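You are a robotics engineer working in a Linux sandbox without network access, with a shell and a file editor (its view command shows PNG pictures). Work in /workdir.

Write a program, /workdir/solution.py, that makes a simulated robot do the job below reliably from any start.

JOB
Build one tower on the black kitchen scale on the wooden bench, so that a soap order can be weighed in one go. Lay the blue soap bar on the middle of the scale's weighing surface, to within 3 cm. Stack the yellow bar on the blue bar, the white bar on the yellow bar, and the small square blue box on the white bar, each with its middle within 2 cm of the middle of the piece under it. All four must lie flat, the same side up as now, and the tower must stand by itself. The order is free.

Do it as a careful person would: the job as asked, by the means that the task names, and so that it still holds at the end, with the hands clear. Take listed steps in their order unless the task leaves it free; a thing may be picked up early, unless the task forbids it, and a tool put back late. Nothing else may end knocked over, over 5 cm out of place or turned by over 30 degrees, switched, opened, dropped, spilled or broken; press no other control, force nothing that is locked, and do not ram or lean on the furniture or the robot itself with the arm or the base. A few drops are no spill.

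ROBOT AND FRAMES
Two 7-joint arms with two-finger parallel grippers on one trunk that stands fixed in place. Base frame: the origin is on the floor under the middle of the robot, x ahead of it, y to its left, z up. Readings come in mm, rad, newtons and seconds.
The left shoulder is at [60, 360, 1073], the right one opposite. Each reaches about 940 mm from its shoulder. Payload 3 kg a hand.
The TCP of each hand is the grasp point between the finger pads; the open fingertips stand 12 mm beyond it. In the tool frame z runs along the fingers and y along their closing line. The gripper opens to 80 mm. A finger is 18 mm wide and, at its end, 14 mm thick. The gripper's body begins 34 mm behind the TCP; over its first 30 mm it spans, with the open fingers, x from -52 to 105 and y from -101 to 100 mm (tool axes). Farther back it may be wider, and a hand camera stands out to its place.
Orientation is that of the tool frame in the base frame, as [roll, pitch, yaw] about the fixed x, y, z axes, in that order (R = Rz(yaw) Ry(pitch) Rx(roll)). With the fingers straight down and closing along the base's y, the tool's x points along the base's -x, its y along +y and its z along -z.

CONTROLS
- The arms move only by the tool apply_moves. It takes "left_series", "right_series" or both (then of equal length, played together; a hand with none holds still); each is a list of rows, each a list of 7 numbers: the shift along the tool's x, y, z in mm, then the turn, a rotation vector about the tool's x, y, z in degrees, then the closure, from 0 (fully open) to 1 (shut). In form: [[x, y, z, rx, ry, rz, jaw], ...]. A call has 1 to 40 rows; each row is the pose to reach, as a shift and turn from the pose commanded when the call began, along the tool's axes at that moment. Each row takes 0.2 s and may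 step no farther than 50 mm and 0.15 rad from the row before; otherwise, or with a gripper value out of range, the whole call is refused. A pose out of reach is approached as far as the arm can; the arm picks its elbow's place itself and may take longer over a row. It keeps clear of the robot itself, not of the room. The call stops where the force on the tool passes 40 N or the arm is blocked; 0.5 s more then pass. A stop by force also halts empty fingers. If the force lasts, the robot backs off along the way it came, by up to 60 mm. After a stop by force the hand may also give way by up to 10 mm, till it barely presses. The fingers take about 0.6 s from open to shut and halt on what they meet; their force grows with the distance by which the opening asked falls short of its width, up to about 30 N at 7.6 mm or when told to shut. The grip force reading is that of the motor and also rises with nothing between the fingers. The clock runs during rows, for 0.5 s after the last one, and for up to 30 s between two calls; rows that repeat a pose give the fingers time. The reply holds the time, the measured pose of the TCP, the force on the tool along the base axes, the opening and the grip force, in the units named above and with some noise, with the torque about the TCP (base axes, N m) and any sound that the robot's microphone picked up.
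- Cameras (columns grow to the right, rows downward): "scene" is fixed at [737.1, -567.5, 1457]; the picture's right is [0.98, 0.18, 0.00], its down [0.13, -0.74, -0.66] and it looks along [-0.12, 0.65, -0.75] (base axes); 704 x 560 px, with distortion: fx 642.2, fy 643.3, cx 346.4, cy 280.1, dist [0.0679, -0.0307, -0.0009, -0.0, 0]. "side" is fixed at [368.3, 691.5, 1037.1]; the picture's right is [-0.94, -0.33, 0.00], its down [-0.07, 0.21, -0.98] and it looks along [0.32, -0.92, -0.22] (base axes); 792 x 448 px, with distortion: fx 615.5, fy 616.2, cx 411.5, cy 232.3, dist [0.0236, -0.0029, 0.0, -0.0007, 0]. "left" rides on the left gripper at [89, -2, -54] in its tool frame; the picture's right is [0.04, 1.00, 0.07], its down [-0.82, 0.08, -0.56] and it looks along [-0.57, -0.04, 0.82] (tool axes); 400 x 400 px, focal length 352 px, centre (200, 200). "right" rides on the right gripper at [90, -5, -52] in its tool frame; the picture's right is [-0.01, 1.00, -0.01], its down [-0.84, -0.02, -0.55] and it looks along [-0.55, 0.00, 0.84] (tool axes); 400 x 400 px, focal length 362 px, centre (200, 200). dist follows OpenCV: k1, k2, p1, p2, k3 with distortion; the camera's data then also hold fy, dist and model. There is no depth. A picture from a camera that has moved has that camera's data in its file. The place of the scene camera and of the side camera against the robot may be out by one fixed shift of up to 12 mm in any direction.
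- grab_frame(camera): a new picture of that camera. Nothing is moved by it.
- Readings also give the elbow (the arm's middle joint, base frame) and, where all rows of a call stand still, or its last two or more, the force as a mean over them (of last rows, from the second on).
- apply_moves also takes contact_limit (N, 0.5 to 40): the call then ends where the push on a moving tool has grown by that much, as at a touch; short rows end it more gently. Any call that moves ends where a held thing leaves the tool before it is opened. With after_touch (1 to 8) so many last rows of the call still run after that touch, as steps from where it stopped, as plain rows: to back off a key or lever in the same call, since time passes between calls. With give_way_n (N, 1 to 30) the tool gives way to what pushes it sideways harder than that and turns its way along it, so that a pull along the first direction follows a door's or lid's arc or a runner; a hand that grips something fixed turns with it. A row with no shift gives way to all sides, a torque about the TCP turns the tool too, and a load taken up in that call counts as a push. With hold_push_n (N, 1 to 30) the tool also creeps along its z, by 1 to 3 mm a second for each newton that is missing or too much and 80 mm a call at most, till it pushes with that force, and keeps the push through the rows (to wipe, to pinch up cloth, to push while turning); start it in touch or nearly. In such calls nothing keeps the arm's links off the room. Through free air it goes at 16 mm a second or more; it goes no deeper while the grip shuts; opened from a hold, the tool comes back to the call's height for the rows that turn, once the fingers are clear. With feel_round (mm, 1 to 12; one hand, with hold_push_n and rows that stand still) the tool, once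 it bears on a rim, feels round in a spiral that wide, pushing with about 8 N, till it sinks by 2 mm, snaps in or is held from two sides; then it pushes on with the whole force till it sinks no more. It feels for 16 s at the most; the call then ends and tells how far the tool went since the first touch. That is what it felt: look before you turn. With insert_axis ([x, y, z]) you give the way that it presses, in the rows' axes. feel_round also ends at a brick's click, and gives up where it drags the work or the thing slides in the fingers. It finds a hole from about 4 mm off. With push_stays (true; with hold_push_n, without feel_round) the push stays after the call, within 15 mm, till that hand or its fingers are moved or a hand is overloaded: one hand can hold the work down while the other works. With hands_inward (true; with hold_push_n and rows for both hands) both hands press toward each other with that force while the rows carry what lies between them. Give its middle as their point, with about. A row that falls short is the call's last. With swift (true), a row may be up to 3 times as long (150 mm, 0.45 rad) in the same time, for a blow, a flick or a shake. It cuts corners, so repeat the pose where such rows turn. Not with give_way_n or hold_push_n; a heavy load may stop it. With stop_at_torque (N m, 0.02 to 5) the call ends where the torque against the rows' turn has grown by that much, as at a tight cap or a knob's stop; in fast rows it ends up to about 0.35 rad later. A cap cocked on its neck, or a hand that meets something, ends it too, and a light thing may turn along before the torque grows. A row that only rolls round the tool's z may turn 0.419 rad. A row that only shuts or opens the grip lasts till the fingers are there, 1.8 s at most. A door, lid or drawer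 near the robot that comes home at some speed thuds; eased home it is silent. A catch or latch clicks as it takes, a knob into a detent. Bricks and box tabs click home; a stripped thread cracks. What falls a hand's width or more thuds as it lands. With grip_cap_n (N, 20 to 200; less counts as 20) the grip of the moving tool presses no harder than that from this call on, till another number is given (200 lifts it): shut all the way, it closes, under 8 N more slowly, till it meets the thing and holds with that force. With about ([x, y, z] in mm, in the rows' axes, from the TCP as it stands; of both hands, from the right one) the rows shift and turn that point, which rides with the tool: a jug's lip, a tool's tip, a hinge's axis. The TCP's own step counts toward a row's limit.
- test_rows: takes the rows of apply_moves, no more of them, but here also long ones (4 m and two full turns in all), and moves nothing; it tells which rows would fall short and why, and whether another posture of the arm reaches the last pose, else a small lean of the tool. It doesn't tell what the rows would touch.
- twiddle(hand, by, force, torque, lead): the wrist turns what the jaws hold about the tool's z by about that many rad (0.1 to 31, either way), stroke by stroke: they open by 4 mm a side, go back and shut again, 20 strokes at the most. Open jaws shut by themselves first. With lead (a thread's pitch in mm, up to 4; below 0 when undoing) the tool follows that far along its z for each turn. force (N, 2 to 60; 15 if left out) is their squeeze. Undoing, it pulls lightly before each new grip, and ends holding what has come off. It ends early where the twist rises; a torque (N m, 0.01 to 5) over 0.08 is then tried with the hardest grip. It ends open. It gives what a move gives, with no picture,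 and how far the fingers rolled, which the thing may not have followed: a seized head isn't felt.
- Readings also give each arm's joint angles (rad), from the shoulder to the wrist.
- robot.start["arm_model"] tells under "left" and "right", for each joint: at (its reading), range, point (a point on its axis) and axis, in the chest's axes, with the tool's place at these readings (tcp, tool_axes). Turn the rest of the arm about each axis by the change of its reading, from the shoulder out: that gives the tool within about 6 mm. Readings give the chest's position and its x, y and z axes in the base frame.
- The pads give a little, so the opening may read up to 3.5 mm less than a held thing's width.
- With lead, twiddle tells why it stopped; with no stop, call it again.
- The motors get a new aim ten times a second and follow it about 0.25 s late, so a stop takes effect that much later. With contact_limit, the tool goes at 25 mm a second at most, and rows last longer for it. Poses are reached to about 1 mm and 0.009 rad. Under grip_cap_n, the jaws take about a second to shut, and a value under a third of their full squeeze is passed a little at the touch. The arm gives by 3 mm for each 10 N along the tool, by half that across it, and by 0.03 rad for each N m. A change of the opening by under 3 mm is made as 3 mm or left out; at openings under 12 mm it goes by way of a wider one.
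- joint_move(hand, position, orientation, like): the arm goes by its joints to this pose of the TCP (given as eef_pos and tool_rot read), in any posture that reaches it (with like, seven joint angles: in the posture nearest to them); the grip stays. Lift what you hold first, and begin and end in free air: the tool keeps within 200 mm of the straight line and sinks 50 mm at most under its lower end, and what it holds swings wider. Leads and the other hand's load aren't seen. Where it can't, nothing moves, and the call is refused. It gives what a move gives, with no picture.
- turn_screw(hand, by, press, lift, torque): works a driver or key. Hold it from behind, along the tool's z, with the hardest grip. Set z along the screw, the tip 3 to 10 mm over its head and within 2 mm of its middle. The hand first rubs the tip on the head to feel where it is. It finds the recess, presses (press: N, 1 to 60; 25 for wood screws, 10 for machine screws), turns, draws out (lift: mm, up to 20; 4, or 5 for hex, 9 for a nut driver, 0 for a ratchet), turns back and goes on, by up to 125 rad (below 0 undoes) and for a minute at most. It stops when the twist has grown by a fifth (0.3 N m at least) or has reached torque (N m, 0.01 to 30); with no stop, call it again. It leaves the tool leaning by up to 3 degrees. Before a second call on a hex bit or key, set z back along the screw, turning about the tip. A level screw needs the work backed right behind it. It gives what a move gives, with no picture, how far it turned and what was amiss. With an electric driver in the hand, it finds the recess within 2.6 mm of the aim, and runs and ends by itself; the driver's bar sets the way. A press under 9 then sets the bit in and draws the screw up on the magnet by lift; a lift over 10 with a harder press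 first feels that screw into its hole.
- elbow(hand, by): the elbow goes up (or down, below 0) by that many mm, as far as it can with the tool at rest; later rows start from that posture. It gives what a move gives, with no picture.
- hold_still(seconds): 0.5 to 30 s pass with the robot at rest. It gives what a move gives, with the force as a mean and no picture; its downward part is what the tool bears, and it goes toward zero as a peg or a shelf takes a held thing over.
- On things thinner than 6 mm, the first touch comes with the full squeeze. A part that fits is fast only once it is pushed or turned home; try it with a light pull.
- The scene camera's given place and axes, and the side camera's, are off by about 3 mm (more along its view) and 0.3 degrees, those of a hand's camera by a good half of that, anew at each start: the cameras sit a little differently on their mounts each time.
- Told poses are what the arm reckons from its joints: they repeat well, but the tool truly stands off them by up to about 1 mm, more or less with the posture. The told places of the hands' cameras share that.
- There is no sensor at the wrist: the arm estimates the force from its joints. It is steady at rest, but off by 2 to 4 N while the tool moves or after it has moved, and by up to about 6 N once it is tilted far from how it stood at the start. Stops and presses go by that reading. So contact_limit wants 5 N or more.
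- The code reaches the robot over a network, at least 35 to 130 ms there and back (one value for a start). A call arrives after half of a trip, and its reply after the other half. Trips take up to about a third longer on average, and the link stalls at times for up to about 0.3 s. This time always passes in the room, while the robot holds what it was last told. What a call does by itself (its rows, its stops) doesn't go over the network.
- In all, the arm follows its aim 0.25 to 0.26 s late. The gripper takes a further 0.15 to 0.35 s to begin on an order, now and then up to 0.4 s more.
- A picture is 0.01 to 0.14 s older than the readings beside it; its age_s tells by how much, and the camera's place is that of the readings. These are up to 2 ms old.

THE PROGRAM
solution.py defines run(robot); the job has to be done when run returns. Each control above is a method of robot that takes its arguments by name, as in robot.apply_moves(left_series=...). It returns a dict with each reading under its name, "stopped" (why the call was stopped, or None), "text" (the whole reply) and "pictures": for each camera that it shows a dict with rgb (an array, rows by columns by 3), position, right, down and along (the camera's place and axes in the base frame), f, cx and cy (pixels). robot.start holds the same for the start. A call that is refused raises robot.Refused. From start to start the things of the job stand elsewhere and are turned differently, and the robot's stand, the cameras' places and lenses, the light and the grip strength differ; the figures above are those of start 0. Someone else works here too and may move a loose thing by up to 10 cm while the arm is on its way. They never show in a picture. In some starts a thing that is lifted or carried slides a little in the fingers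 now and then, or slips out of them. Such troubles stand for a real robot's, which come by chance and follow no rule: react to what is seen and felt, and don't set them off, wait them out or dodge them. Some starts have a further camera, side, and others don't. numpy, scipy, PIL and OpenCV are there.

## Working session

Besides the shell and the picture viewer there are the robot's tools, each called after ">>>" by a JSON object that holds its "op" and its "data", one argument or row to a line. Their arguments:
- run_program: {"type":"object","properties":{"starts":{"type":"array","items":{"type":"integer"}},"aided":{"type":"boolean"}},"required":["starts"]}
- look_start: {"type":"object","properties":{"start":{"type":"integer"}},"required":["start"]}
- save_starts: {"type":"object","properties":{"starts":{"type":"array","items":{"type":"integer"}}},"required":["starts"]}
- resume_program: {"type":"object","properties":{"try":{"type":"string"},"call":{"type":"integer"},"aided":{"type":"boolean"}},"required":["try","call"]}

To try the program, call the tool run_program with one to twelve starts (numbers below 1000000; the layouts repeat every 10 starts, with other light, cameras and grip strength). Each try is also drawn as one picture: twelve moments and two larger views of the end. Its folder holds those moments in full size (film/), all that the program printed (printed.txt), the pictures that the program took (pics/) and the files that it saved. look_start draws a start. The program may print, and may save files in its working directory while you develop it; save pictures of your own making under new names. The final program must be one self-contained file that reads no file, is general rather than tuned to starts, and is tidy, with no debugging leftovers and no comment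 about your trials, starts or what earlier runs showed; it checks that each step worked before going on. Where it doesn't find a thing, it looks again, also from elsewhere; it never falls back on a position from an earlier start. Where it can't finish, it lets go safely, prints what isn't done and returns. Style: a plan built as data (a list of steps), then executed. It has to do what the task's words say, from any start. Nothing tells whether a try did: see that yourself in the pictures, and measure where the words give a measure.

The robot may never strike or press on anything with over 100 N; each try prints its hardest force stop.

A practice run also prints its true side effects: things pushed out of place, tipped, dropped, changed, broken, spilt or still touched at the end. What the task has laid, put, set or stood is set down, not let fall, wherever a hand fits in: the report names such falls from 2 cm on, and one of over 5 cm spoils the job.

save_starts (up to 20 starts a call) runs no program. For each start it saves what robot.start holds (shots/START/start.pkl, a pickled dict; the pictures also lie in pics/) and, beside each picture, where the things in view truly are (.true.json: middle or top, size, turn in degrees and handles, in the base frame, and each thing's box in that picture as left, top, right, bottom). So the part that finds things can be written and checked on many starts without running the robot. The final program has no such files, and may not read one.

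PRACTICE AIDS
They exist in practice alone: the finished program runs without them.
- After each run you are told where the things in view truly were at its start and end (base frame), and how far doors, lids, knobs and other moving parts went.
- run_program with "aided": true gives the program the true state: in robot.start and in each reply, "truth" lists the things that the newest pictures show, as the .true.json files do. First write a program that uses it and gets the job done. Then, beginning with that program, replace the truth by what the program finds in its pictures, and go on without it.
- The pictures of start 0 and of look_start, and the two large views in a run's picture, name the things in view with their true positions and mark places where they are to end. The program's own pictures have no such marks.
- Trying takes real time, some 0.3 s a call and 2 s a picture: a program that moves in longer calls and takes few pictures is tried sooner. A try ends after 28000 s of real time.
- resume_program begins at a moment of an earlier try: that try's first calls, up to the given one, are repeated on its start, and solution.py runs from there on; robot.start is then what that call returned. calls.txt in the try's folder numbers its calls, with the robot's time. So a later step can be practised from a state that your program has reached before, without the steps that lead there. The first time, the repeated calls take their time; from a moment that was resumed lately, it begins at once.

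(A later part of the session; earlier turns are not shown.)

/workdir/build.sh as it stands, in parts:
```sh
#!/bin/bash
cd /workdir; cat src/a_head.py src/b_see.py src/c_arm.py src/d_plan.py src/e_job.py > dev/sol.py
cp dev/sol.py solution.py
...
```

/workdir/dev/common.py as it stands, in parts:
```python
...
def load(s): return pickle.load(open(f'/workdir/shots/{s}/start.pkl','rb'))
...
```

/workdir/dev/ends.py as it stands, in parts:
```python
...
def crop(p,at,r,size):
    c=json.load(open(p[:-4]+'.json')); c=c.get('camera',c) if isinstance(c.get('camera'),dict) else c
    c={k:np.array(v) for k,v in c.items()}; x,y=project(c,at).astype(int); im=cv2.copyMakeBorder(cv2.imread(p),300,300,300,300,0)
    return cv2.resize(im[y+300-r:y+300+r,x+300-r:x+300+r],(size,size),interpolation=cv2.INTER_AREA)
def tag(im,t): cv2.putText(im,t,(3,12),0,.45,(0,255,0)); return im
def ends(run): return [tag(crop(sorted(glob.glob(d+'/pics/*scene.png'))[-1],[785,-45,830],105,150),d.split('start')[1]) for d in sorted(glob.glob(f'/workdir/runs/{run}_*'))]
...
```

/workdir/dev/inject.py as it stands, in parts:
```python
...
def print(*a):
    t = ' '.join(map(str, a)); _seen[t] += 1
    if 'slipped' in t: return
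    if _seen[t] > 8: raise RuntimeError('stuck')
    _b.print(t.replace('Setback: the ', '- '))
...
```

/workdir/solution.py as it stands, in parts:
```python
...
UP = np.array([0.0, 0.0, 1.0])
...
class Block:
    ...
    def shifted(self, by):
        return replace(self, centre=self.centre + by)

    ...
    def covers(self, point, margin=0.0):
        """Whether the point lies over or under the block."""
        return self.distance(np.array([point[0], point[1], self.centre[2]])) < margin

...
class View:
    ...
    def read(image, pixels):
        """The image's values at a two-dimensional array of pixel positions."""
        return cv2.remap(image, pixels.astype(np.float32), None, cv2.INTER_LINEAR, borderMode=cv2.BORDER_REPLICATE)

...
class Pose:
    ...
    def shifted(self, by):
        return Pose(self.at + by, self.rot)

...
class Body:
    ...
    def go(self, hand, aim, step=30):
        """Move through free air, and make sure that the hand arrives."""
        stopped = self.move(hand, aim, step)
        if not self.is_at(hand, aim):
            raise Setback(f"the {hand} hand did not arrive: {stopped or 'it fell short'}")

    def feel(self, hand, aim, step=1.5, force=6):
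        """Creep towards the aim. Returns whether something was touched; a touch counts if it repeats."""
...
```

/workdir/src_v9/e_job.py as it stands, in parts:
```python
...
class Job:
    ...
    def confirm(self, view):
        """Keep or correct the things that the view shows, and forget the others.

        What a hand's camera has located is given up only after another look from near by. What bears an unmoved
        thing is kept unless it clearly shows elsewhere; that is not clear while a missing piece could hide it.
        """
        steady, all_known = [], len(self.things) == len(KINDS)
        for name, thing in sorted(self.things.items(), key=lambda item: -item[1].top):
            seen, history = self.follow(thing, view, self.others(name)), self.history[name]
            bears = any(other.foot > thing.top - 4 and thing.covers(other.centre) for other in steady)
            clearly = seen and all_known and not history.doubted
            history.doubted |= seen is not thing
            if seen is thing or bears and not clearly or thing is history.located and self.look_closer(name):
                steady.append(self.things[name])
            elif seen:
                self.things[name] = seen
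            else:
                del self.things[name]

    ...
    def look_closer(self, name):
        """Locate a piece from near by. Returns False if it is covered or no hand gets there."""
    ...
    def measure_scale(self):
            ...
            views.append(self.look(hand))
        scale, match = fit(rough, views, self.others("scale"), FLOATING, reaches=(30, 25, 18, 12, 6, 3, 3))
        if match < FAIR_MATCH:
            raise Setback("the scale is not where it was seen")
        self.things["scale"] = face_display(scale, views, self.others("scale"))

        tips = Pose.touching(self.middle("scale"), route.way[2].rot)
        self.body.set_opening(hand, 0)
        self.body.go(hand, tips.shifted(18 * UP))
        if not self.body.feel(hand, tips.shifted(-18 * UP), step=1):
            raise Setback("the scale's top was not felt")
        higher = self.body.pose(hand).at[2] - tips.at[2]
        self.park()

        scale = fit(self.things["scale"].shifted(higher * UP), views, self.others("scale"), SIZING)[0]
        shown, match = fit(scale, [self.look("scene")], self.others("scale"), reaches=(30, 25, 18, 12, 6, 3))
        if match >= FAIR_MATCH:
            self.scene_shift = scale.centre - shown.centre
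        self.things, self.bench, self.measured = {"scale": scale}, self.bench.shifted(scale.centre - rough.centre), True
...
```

View /workdir/dev/z.png

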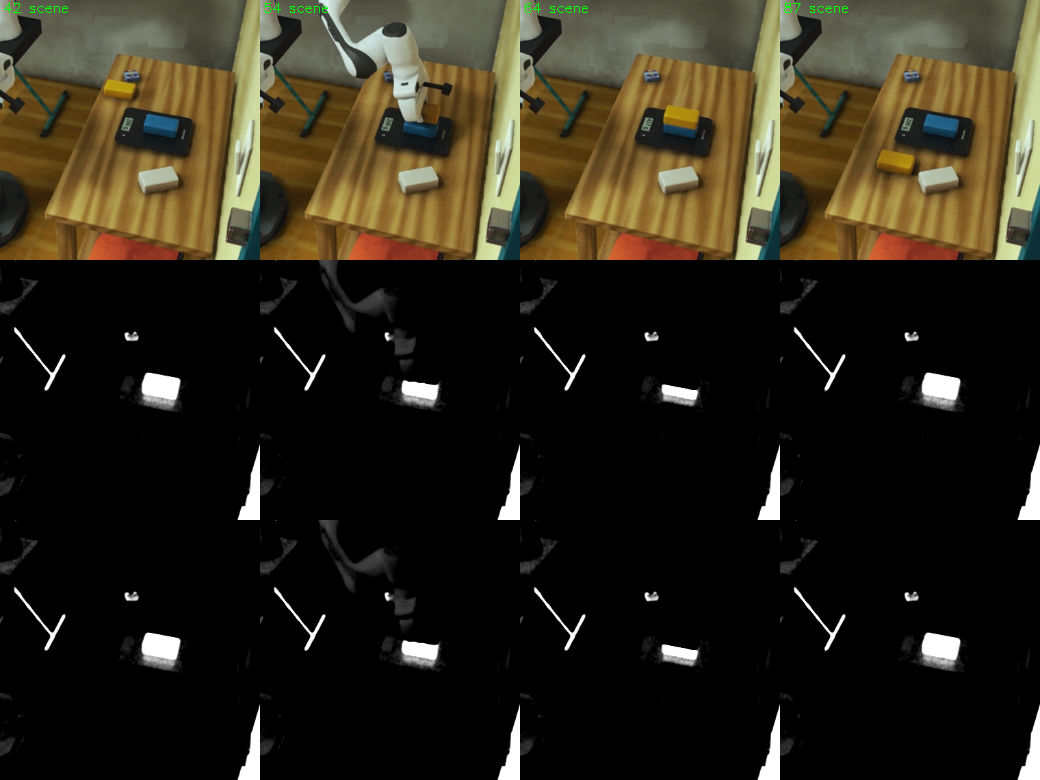

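```bash
cd /workdir/dev && cat > g3.py <<'E'
import pickle,glob,numpy as np
from collections import Counter
C=Counter(); H=[]
for p in sorted(glob.glob('/workdir/runs/*/log.pkl')):
    run=p.split('/')[-2]
    if int(run[:3])<15: continue
    L=pickle.load(open(p,'rb'))
    for i,(n,a,r) in enumerate(L[:-1]):
        if n!='apply_moves' or isinstance(r,str) or not r.get('stopped'): continue
        h='left' if 'left_series' in a else 'right'; s=r['stopped']; pan=r[h+'_finger_gap']<12 and 'contact_limit' in a
        if 'passed its limit' in s: C['40N pan' if pan else '40N other']+=1; pan or print(run,i,r[h+'_finger_gap'],list(a)[1:])
        if 'changed by as much' in s:
            C['touch pan' if pan else 'touch']+=1
            n2,a2,r2=L[i+1]
            if n2=='apply_moves' and 'contact_limit' in a2 and not isinstance(r2,str):
                d=np.linalg.norm(np.array(r2[h+'_eef_pos'])-r[h+'_eef_pos'])
                if d>1.5: C['unrepeated']+=1; print('  un',run,i,round(d,1),pan,s[:18])
        if pan and 'contact_limit' not in L[i-1][1]: H.append(L[i-1][2][h+'_eef_pos'][2]-r[h+'_eef_pos'][2])
print(C,len(H),np.percentile(H,[0,5,50,95,100]))
E
python g3.py | tail -30
```

```text
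016_start4 12 80.0 ['contact_limit']
017_start201 12 80.1 ['contact_limit']
  un 017_start207 31 1.8 False stopped in row 9 (
018_start4 12 80.0 ['contact_limit']
019_start4 12 80.0 ['contact_limit']
019_start4 92 80.0 ['contact_limit']
019_start4 178 13.9 ['contact_limit']
019_start4 193 14.0 ['contact_limit']
019_start4 232 14.0 ['contact_limit']
019_start4 257 80.0 ['contact_limit']
019_start4 278 80.0 ['contact_limit']
019_start4 279 80.0 []
019_start4 293 80.0 ['contact_limit']
019_start4 294 80.0 []
019_start4 305 80.0 ['contact_limit']
019_start4 314 80.0 ['contact_limit']
019_start4 387 40.0 ['contact_limit']
019_start4 396 40.0 ['contact_limit']
019_start4 409 80.0 ['contact_limit']
019_start4 433 80.0 ['contact_limit']
019_start4 445 80.0 ['contact_limit']
  un 045_start950 13 1.8 True stopped in row 19 
Counter({'touch': 836, 'touch pan': 85, '40N other': 20, '40N pan': 9, 'unrepeated': 2}) 60 [  7.8     8.59   15.     19.155 117.   ]
```

```bash
cd /workdir && python - <<'E'
p='src/e_job.py'; s=open(p).read()
old='''        self.body.go(hand, tips.shifted(18 * UP))
        if not self.body.feel(hand, tips.shifted(-18 * UP), step=1):
'''
new='''        self.body.go(hand, tips.shifted(24 * UP), 20)
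        if not self.body.feel(hand, tips.shifted(-18 * UP), step=0.5):
'''
assert old in s; s=s.replace(old,new)
old='''            bears = any(other.foot > thing.top - 4 and thing.covers(other.centre) for other in steady)
            clearly = seen and all_known and not history.doubted
            history.doubted |= seen is not thing
            if seen is thing or bears and not clearly or thing is history.located and self.look_closer(name):
'''
new='''            borne = [other for other in steady if other.foot > thing.top - 4 and thing.covers(other.centre)]
            clearly = seen and all_known and not history.doubted and all(seen.covers(other.centre) for other in borne)
            history.doubted |= seen is not thing
            if seen is thing or borne and not clearly or thing is history.located and self.look_closer(name):
'''
assert old in s; s=s.replace(old,new)
old='''        What a hand's camera has located is given up only after another look from near by. What bears an unmoved
        thing is kept unless it clearly shows elsewhere; that is not clear while a missing piece could hide it.
'''
new='''        What a hand's camera has located is given up only after another look from near by. What bears an unmoved
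        thing is kept unless it clearly shows elsewhere under it; that is not clear while a missing piece could hide it.
'''
assert old in s; s=s.replace(old,new)
open(p,'w').write(s)
E
./build.sh; awk 'length>120' solution.py; md5sum solution.py; cp -r src src_v10
```

```text
1447 solution.py
2009f50bddc2d7b250da81b3f1908b74  solution.py
```

>>> {"op": "run_program", "data": {
  "starts": [41260,152731,263842,374953,485064,596175,607286,718397,829408,930519,12629,57340]
}}

```text
start 41260: the program ran to its end; ended at 252 s after 137 calls; force stops 0; side effects: none; picture: runs/046_start41260/film.png
truly, at the start (base frame, mm): laundry soap bar middle [729.0, -247.0, 768.0], turned -176.0 degrees; kitchen scale pan top [808.0, -29.0, 768.0], turned -86.0 degrees; laundry soap bar middle [629.0, 121.0, 768.0], turned -176.0 degrees; laundry soap bar middle [853.0, -227.0, 768.0], turned -146.0 degrees; laundry blue box middle [641.0, 218.0, 760.0], turned -149.0 degrees; kitchen scale tare button middle [708.0, -91.0, 769.0], slid to -0.0 (shut 0.0, open 2.0); kitchen scale middle [790.0, -30.0, 759.0], turned -86.0 degrees
truly, at the end (base frame, mm): laundry soap bar middle [808.0, -27.0, 786.0], turned -176.0 degrees; kitchen scale pan top [808.0, -29.0, 768.0], turned -86.0 degrees; laundry soap bar middle [806.0, -25.0, 822.0], turned -176.0 degrees; laundry soap bar middle [808.0, -27.0, 858.0], turned -177.0 degrees; laundry blue box middle [806.0, -25.0, 886.0], turned -177.0 degrees
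truly, parts that move: kitchen scale tare button slides from 0 (shut) to 2 (open) mm: -0 at the start, -0 to -0 on the way, -0 at the end
Setback: the blue bar seems to have been moved.
The blue bar lies 2 mm from its place on the kitchen scale.
The yellow bar lies 2 mm from its place on the blue bar.
The white bar lies 2 mm from its place on the yellow bar.
The blue box lies 1 mm from its place on the white bar.

start 152731: the program ran to its end; ended at 227 s after 129 calls; force stops 0; side effects: none; picture: runs/046_start152731/film.png
truly, at the start (base frame, mm): laundry soap bar middle [636.0, -212.0, 776.0], turned 178.0 degrees; kitchen scale pan top [785.0, -50.0, 776.0], turned -92.0 degrees; laundry soap bar middle [678.0, 147.0, 776.0], turned 178.0 degrees; laundry soap bar middle [794.0, -240.0, 776.0], turned -152.0 degrees; laundry blue box middle [583.0, 231.0, 768.0], turned 125.0 degrees; kitchen scale tare button middle [679.0, -101.0, 777.0], slid to -0.0 (shut 0.0, open 2.0); kitchen scale middle [767.0, -49.0, 767.0], turned -92.0 degrees
truly, at the end (base frame, mm): laundry soap bar middle [787.0, -53.0, 794.0], turned 178.0 degrees; kitchen scale pan top [785.0, -50.0, 776.0], turned -92.0 degrees; laundry soap bar middle [787.0, -57.0, 830.0], turned 178.0 degrees; laundry soap bar middle [786.0, -59.0, 866.0], turned 178.0 degrees; laundry blue box middle [787.0, -62.0, 894.0], turned 89.0 degrees; kitchen scale tare button middle [679.0, -101.0, 777.0], slid to -0.0 (shut 0.0, open 2.0)
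truly, parts that move: kitchen scale tare button slides from 0 (shut) to 2 (open) mm: -0 at the start, -0 to -0 on the way, -0 at the end
Setback: the piece slipped out of the fingers.
The blue bar lies 3 mm from its place on the kitchen scale.
The yellow bar lies 3 mm from its place on the blue bar.
The white bar lies 3 mm from its place on the yellow bar.
The blue box lies 4 mm from its place on the white bar.

start 263842: the program ran to its end; ended at 192 s after 110 calls; force stops 0; side effects: none; picture: runs/046_start263842/film.png
truly, at the start (base frame, mm): laundry soap bar middle [603.0, -227.0, 761.0], turned -178.0 degrees; kitchen scale pan top [774.0, -71.0, 761.0], turned -88.0 degrees; laundry soap bar middle [712.0, 121.0, 761.0], turned -178.0 degrees; laundry soap bar middle [871.0, -220.0, 761.0], turned -148.0 degrees; laundry blue box middle [606.0, 194.0, 753.0], turned -154.0 degrees; kitchen scale tare button middle [671.0, -129.0, 762.0], slid to -0.0 (shut 0.0, open 2.0); kitchen scale middle [756.0, -71.0, 752.0], turned -88.0 degrees
truly, at the end (base frame, mm): laundry soap bar middle [775.0, -70.0, 779.0], turned -179.0 degrees; kitchen scale pan top [774.0, -71.0, 761.0], turned -88.0 degrees; laundry soap bar middle [776.0, -68.0, 815.0], turned -178.0 degrees; laundry soap bar middle [776.0, -70.0, 851.0], turned -179.0 degrees; laundry blue box middle [777.0, -69.0, 879.0], turned -179.0 degrees; kitchen scale tare button middle [671.0, -129.0, 762.0], slid to -0.0 (shut 0.0, open 2.0)
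truly, parts that move: kitchen scale tare button slides from 0 (shut) to 2 (open) mm: -0 at the start, -0 to -0 on the way, -0 at the end
The blue bar lies 0 mm from its place on the kitchen scale.
The yellow bar lies 1 mm from its place on the blue bar.
The white bar lies 1 mm from its place on the yellow bar.
The blue box lies 1 mm from its place on the white bar.

start 374953: the program ran to its end; ended at 200 s after 111 calls; force stops 1, the hardest at 40 N; side effects: none; picture: runs/046_start374953/film.png
truly, at the start (base frame, mm): laundry soap bar middle [654.0, -164.0, 769.0], turned -176.0 degrees; kitchen scale pan top [810.0, 8.0, 769.0], turned -86.0 degrees; laundry soap bar middle [660.0, 177.0, 769.0], turned -176.0 degrees; laundry soap bar middle [864.0, -151.0, 769.0], turned -146.0 degrees; laundry blue box middle [582.0, 329.0, 761.0], turned 123.0 degrees; kitchen scale tare button middle [711.0, -55.0, 770.0], slid to -0.0 (shut 0.0, open 2.0)
truly, at the end (base frame, mm): laundry soap bar middle [809.0, 8.0, 787.0], turned -175.0 degrees; kitchen scale pan top [810.0, 8.0, 769.0], turned -86.0 degrees; laundry soap bar middle [811.0, 9.0, 823.0], turned -175.0 degrees; laundry soap bar middle [809.0, 8.0, 859.0], turned -175.0 degrees; laundry blue box middle [811.0, 8.0, 887.0], turned 95.0 degrees
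truly, parts that move: kitchen scale tare button slides from 0 (shut) to 2 (open) mm: -0 at the start, -0 to -0 on the way, -0 at the end
The blue bar lies 1 mm from its place on the kitchen scale.
The yellow bar lies 0 mm from its place on the blue bar.
The white bar lies 0 mm from its place on the yellow bar.
The blue box lies 1 mm from its place on the white bar.

start 485064: the program ran to its end; ended at 193 s after 110 calls; force stops 0; side effects: none; picture: runs/046_start485064/film.png
truly, at the start (base frame, mm): laundry soap bar middle [709.0, -332.0, 770.0], turned 176.0 degrees; kitchen scale pan top [795.0, -139.0, 770.0], turned -94.0 degrees; laundry soap bar middle [659.0, 40.0, 770.0], turned 176.0 degrees; laundry soap bar middle [850.0, -297.0, 770.0], turned -154.0 degrees; laundry blue box middle [606.0, 123.0, 762.0], turned 174.0 degrees; kitchen scale tare button middle [687.0, -187.0, 771.0], slid to -0.0 (shut 0.0, open 2.0); kitchen scale middle [777.0, -138.0, 761.0], turned -94.0 degrees
truly, at the end (base frame, mm): laundry soap bar middle [796.0, -136.0, 788.0], turned 176.0 degrees; kitchen scale pan top [795.0, -139.0, 770.0], turned -94.0 degrees; laundry soap bar middle [796.0, -134.0, 824.0], turned 176.0 degrees; laundry soap bar middle [795.0, -131.0, 860.0], turned 176.0 degrees; laundry blue box middle [796.0, -130.0, 888.0], turned 177.0 degrees; kitchen scale tare button middle [687.0, -187.0, 771.0], slid to -0.0 (shut 0.0, open 2.0)
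truly, parts that move: kitchen scale tare button slides from 0 (shut) to 2 (open) mm: -0 at the start, -0 to -0 on the way, -0 at the end
The blue bar lies 3 mm from its place on the kitchen scale.
The yellow bar lies 3 mm from its place on the blue bar.
The white bar lies 2 mm from its place on the yellow bar.
The blue box lies 3 mm from its place on the white bar.

start 596175: the program ran to its end; ended at 256 s after 150 calls; force stops 1, the hardest at 40 N; side effects: none; picture: runs/046_start596175/film.png
truly, at the start (base frame, mm): laundry soap bar middle [684.0, -254.0, 768.0], turned -179.0 degrees; kitchen scale pan top [800.0, -45.0, 768.0], turned -89.0 degrees; laundry soap bar middle [685.0, 148.0, 768.0], turned -179.0 degrees; laundry soap bar middle [848.0, -238.0, 768.0], turned -149.0 degrees; laundry blue box middle [668.0, 236.0, 760.0], turned 78.0 degrees; kitchen scale tare button middle [697.0, -101.0, 769.0], slid to -0.0 (shut 0.0, open 2.0); kitchen scale middle [782.0, -45.0, 759.0], turned -89.0 degrees
truly, at the end (base frame, mm): laundry soap bar middle [802.0, -44.0, 786.0], turned -179.0 degrees; kitchen scale pan top [800.0, -45.0, 768.0], turned -89.0 degrees; laundry soap bar middle [804.0, -45.0, 822.0], turned -179.0 degrees; laundry soap bar middle [803.0, -45.0, 858.0], turned -179.0 degrees; laundry blue box middle [805.0, -45.0, 886.0], turned 91.0 degrees
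truly, parts that move: kitchen scale tare button slides from 0 (shut) to 2 (open) mm: -0 at the start, -0 to -0 on the way, -0 at the end; laundry light switch turns from -8 (shut) to 8 (open) degrees: 8 at the start, 8 to 8 on the way, 8 at the end
Setback: the piece slipped out of the fingers.
Setback: the piece slipped out of the fingers.
The blue bar lies 0 mm from its place on the kitchen scale.
The yellow bar lies 1 mm from its place on the blue bar.
The white bar lies 0 mm from its place on the yellow bar.
The blue box lies 1 mm from its place on the white bar.

start 607286: the program ran to its end; ended at 198 s after 113 calls; force stops 0; side effects: none; picture: runs/046_start607286/film.png
truly, at the start (base frame, mm): laundry soap bar middle [631.0, -278.0, 762.0], turned 177.0 degrees; kitchen scale pan top [761.0, -86.0, 762.0], turned -93.0 degrees; laundry soap bar middle [598.0, 84.0, 762.0], turned 177.0 degrees; laundry soap bar middle [811.0, -276.0, 762.0], turned -153.0 degrees; laundry blue box middle [581.0, 193.0, 754.0], turned -45.0 degrees; kitchen scale tare button middle [654.0, -135.0, 763.0], slid to -0.0 (shut 0.0, open 2.0); kitchen scale middle [743.0, -85.0, 753.0], turned -93.0 degrees
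truly, at the end (base frame, mm): laundry soap bar middle [761.0, -84.0, 780.0], turned 177.0 degrees; kitchen scale pan top [761.0, -86.0, 762.0], turned -93.0 degrees; laundry soap bar middle [758.0, -83.0, 816.0], turned 177.0 degrees; laundry soap bar middle [760.0, -85.0, 852.0], turned 177.0 degrees; laundry blue box middle [757.0, -83.0, 880.0], turned -93.0 degrees; kitchen scale tare button middle [654.0, -135.0, 763.0], slid to -0.0 (shut 0.0, open 2.0)
truly, parts that move: kitchen scale tare button slides from 0 (shut) to 2 (open) mm: -0 at the start, -0 to -0 on the way, -0 at the end
The blue bar lies 2 mm from its place on the kitchen scale.
The yellow bar lies 2 mm from its place on the blue bar.
The white bar lies 1 mm from its place on the yellow bar.
The blue box lies 2 mm from its place on the white bar.

start 718397: the program ran to its end; ended at 191 s after 110 calls; force stops 0; side effects: none; picture: runs/046_start718397/film.png
truly, at the start (base frame, mm): laundry soap bar middle [569.0, -178.0, 773.0], turned -179.0 degrees; kitchen scale pan top [760.0, -26.0, 773.0], turned -89.0 degrees; laundry soap bar middle [619.0, 151.0, 773.0], turned -179.0 degrees; laundry soap bar middle [825.0, -217.0, 773.0], turned -149.0 degrees; laundry blue box middle [647.0, 233.0, 765.0], turned 93.0 degrees; kitchen scale tare button middle [658.0, -83.0, 774.0], slid to -0.0 (shut 0.0, open 2.0); kitchen scale middle [742.0, -26.0, 764.0], turned -89.0 degrees
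truly, at the end (base frame, mm): laundry soap bar middle [761.0, -23.0, 791.0], turned -179.0 degrees; kitchen scale pan top [761.0, -26.0, 773.0], turned -89.0 degrees; laundry soap bar middle [758.0, -22.0, 827.0], turned -179.0 degrees; laundry soap bar middle [760.0, -24.0, 863.0], turned -179.0 degrees; laundry blue box middle [756.0, -23.0, 891.0], turned 92.0 degrees; kitchen scale tare button middle [658.0, -83.0, 774.0], slid to -0.0 (shut 0.0, open 2.0)
truly, parts that move: kitchen scale tare button slides from 0 (shut) to 2 (open) mm: -0 at the start, -0 to -0 on the way, -0 at the end; laundry light switch turns from -8 (shut) to 8 (open) degrees: 8 at the start, 8 to 8 on the way, 8 at the end
The blue bar lies 2 mm from its place on the kitchen scale.
The yellow bar lies 3 mm from its place on the blue bar.
The white bar lies 2 mm from its place on the yellow bar.
The blue box lies 2 mm from its place on the white bar.

start 829408: the program ran to its end; ended at 294 s after 155 calls; force stops 0; side effects: none; picture: runs/046_start829408/film.png
truly, at the start (base frame, mm): laundry soap bar middle [768.0, -198.0, 759.0], turned -177.0 degrees; kitchen scale pan top [791.0, 21.0, 759.0], turned -87.0 degrees; laundry soap bar middle [644.0, 194.0, 759.0], turned -177.0 degrees; laundry soap bar middle [886.0, -151.0, 759.0], turned -147.0 degrees; laundry blue box middle [574.0, 290.0, 751.0], turned -91.0 degrees; kitchen scale tare button middle [690.0, -39.0, 760.0], slid to -0.0 (shut 0.0, open 2.0); kitchen scale middle [773.0, 20.0, 750.0], turned -87.0 degrees
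truly, at the end (base frame, mm): laundry soap bar middle [793.0, 23.0, 777.0], turned -177.0 degrees; kitchen scale pan top [791.0, 21.0, 759.0], turned -87.0 degrees; laundry soap bar middle [792.0, 25.0, 813.0], turned -177.0 degrees; laundry soap bar middle [791.0, 24.0, 849.0], turned -177.0 degrees; laundry blue box middle [789.0, 26.0, 877.0], turned -87.0 degrees
truly, parts that move: kitchen scale tare button slides from 0 (shut) to 2 (open) mm: -0 at the start, -0 to -0 on the way, -0 at the end
Setback: the blue bar is not where it was expected.
The blue bar lies 1 mm from its place on the kitchen scale.
The yellow bar lies 2 mm from its place on the blue bar.
The white bar lies 2 mm from its place on the yellow bar.
The blue box lies 2 mm from its place on the white bar.

start 930519: the program ran to its end; ended at 233 s after 131 calls; force stops 1, the hardest at 40 N; side effects: none; picture: runs/046_start930519/film.png
truly, at the start (base frame, mm): laundry soap bar middle [572.0, -152.0, 773.0], turned -179.0 degrees; kitchen scale pan top [761.0, -22.0, 773.0], turned -89.0 degrees; laundry soap bar middle [640.0, 156.0, 773.0], turned -179.0 degrees; laundry soap bar middle [828.0, -178.0, 773.0], turned -149.0 degrees; laundry blue box middle [561.0, 278.0, 765.0], turned 144.0 degrees; kitchen scale tare button middle [658.0, -79.0, 774.0], slid to -0.0 (shut 0.0, open 2.0); kitchen scale middle [743.0, -22.0, 764.0], turned -89.0 degrees
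truly, at the end (base frame, mm): laundry soap bar middle [759.0, -21.0, 791.0], turned -178.0 degrees; kitchen scale pan top [761.0, -22.0, 773.0], turned -89.0 degrees; laundry soap bar middle [759.0, -20.0, 827.0], turned -178.0 degrees; laundry soap bar middle [758.0, -20.0, 863.0], turned -178.0 degrees; laundry blue box middle [758.0, -20.0, 891.0], turned 92.0 degrees; kitchen scale tare button middle [658.0, -79.0, 774.0], slid to -0.0 (shut 0.0, open 2.0)
truly, parts that move: kitchen scale tare button slides from 0 (shut) to 2 (open) mm: -0 at the start, -0 to -0 on the way, -0 at the end
Setback: the piece slipped out of the fingers.
The blue bar lies 3 mm from its place on the kitchen scale.
The yellow bar lies 1 mm from its place on the blue bar.
The white bar lies 1 mm from its place on the yellow bar.
The blue box lies 1 mm from its place on the white bar.

start 12629: the program ran to its end; ended at 198 s after 110 calls; force stops 0; side effects: none; picture: runs/046_start12629/film.png
truly, at the start (base frame, mm): laundry soap bar middle [572.0, -151.0, 773.0], turned -179.0 degrees; kitchen scale pan top [761.0, -22.0, 773.0], turned -89.0 degrees; laundry soap bar middle [640.0, 156.0, 773.0], turned -179.0 degrees; laundry soap bar middle [829.0, -178.0, 773.0], turned -149.0 degrees; laundry blue box middle [561.0, 278.0, 765.0], turned 144.0 degrees; kitchen scale tare button middle [658.0, -79.0, 774.0], slid to -0.0 (shut 0.0, open 2.0); kitchen scale middle [743.0, -22.0, 764.0], turned -89.0 degrees
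truly, at the end (base frame, mm): laundry soap bar middle [762.0, -19.0, 791.0], turned -179.0 degrees; kitchen scale pan top [761.0, -22.0, 773.0], turned -89.0 degrees; laundry soap bar middle [762.0, -18.0, 827.0], turned -179.0 degrees; laundry soap bar middle [760.0, -18.0, 863.0], turned -179.0 degrees; laundry blue box middle [764.0, -16.0, 891.0], turned 91.0 degrees; kitchen scale tare button middle [658.0, -79.0, 774.0], slid to -0.0 (shut 0.0, open 2.0)
truly, parts that move: kitchen scale tare button slides from 0 (shut) to 2 (open) mm: -0 at the start, -0 to -0 on the way, -0 at the end; laundry light switch turns from -8 (shut) to 8 (open) degrees: 8 at the start, 8 to 8 on the way, 8 at the end
The blue bar lies 2 mm from its place on the kitchen scale.
The yellow bar lies 2 mm from its place on the blue bar.
The white bar lies 2 mm from its place on the yellow bar.
The blue box lies 2 mm from its place on the white bar.

start 57340: the program ran to its end; ended at 260 s after 151 calls; force stops 0; side effects: none; picture: runs/046_start57340/film.png
truly, at the start (base frame, mm): laundry soap bar middle [729.0, -247.0, 768.0], turned -176.0 degrees; kitchen scale pan top [808.0, -29.0, 768.0], turned -86.0 degrees; laundry soap bar middle [629.0, 121.0, 768.0], turned -176.0 degrees; laundry soap bar middle [853.0, -227.0, 768.0], turned -146.0 degrees; laundry blue box middle [641.0, 218.0, 760.0], turned -149.0 degrees; kitchen scale tare button middle [708.0, -91.0, 769.0], slid to -0.0 (shut 0.0, open 2.0); kitchen scale middle [790.0, -30.0, 759.0], turned -86.0 degrees
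truly, at the end (base frame, mm): laundry soap bar middle [808.0, -28.0, 786.0], turned -176.0 degrees; kitchen scale pan top [808.0, -29.0, 768.0], turned -86.0 degrees; laundry soap bar middle [809.0, -27.0, 822.0], turned -176.0 degrees; laundry soap bar middle [806.0, -28.0, 858.0], turned -176.0 degrees; laundry blue box middle [811.0, -27.0, 886.0], turned -176.0 degrees
truly, parts that move: kitchen scale tare button slides from 0 (shut) to 2 (open) mm: -0 at the start, -0 to -0 on the way, -0 at the end
Setback: the piece slipped out of the fingers.
Setback: the piece slipped out of the fingers.
The blue bar lies 1 mm from its place on the kitchen scale.
The yellow bar lies 2 mm from its place on the blue bar.
The white bar lies 0 mm from its place on the yellow bar.
The blue box lies 2 mm from its place on the white bar.
```

```bash
cd /workdir/dev && cat ends.py; ls ../runs/046_start41260/pics | grep png | tr '\n' ' '; ls ../runs/046_start41260/film; sed -n 8,22p ../runs/046_start374953/calls.txt
```

```text
import glob,sys,json,cv2,numpy as np
from common import project
def crop(p,at,r,size):
    c=json.load(open(p[:-4]+'.json')); c=c.get('camera',c) if isinstance(c.get('camera'),dict) else c
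    c={k:np.array(v) for k,v in c.items()}; x,y=project(c,at).astype(int); im=cv2.copyMakeBorder(cv2.imread(p),300,300,300,300,0)
    return cv2.resize(im[y+300-r:y+300+r,x+300-r:x+300+r],(size,size),interpolation=cv2.INTER_AREA)
def tag(im,t): cv2.putText(im,t,(3,12),0,.45,(0,255,0)); return im
def ends(run): return [tag(crop(sorted(glob.glob(d+'/pics/*scene.png'))[-1],[785,-45,830],105,150),d.split('start')[1]) for d in sorted(glob.glob(f'/workdir/runs/{run}_*'))]
if __name__=='__main__':
    rows=[np.hstack(ends('020'))]; a=[]
    for s in (321,343,354,376,398):
        P=sorted(glob.glob(f'/workdir/runs/020_start{s}/pics/*scene.png')); k={321:6,398:8}.get(s,4)
        a+=[tag(crop(P[i],[740,-50,770],230,150),f'{s} {P[i].split("/")[-1][:3]}') for i in (k-1,k)]
    rows.append(np.hstack(a))
    rows.append(np.hstack([tag(cv2.resize(cv2.imread(f'/workdir/runs/020_start398/pics/{n}.png'),(300,300)),n) for n in('084_right','086_right','091_scene','094_right','102_right')]))
    cv2.imwrite('z.png',np.vstack(rows))
000_left.png 000_right.png 000_scene.png 000_side.png 007_scene.png 011_right.png 014_right.png 026_scene.png 027_scene.png 032_right.png 035_right.png 042_scene.png 051_right.png 054_scene.png 059_left.png 061_left.png 069_scene.png 082_scene.png 085_left.png 093_left.png 095_left.png 109_left.png 113_scene.png 117_right.png 119_right.png 127_scene.png 135_right.png 138_scene.png 142_left.png 144_left.png 151_scene.png 158_left.png 162_scene.png 164_scene.png 00_0s.png
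01_23s.png
02_46s.png
03_59s.png
04_81s.png
05_103s.png
06_120s.png
07_148s.png
08_176s.png
09_206s.png
10_233s.png
11_252s.png
8 24.7 s grab_frame
9 26.3 s apply_moves
10 26.4 s grab_frame
11 28.4 s apply_moves
12 30.3 s apply_moves
13 38.9 s apply_moves
14 43.0 s apply_moves
15 45.0 s apply_moves
16 45.7 s apply_moves
17 46.9 s apply_moves
18 51.1 s apply_moves
19 53.6 s joint_move
20 53.7 s grab_frame
21 53.9 s grab_frame
22 59.7 s joint_move
```

```bash
cd /workdir/dev && python - <<'E'
from ends import *
rows=[np.hstack(ends('046'))]
last=[]
for d in sorted(glob.glob('/workdir/runs/046_*')):
    p=sorted(glob.glob(d+'/pics/*left.png')+glob.glob(d+'/pics/*right.png'))[-1]; last.append(cv2.resize(cv2.imread(p),(150,150),interpolation=cv2.INTER_AREA))
rows.append(np.hstack(last))
rows.append(np.hstack([tag(crop(f'/workdir/runs/046_start41260/pics/{n}_scene.png',[808,-29,790],80,300),n) for n in('042','054','069','082','113','127')]))
cv2.imwrite('z.png',np.vstack(rows))
E
```

```text
(no output)
```

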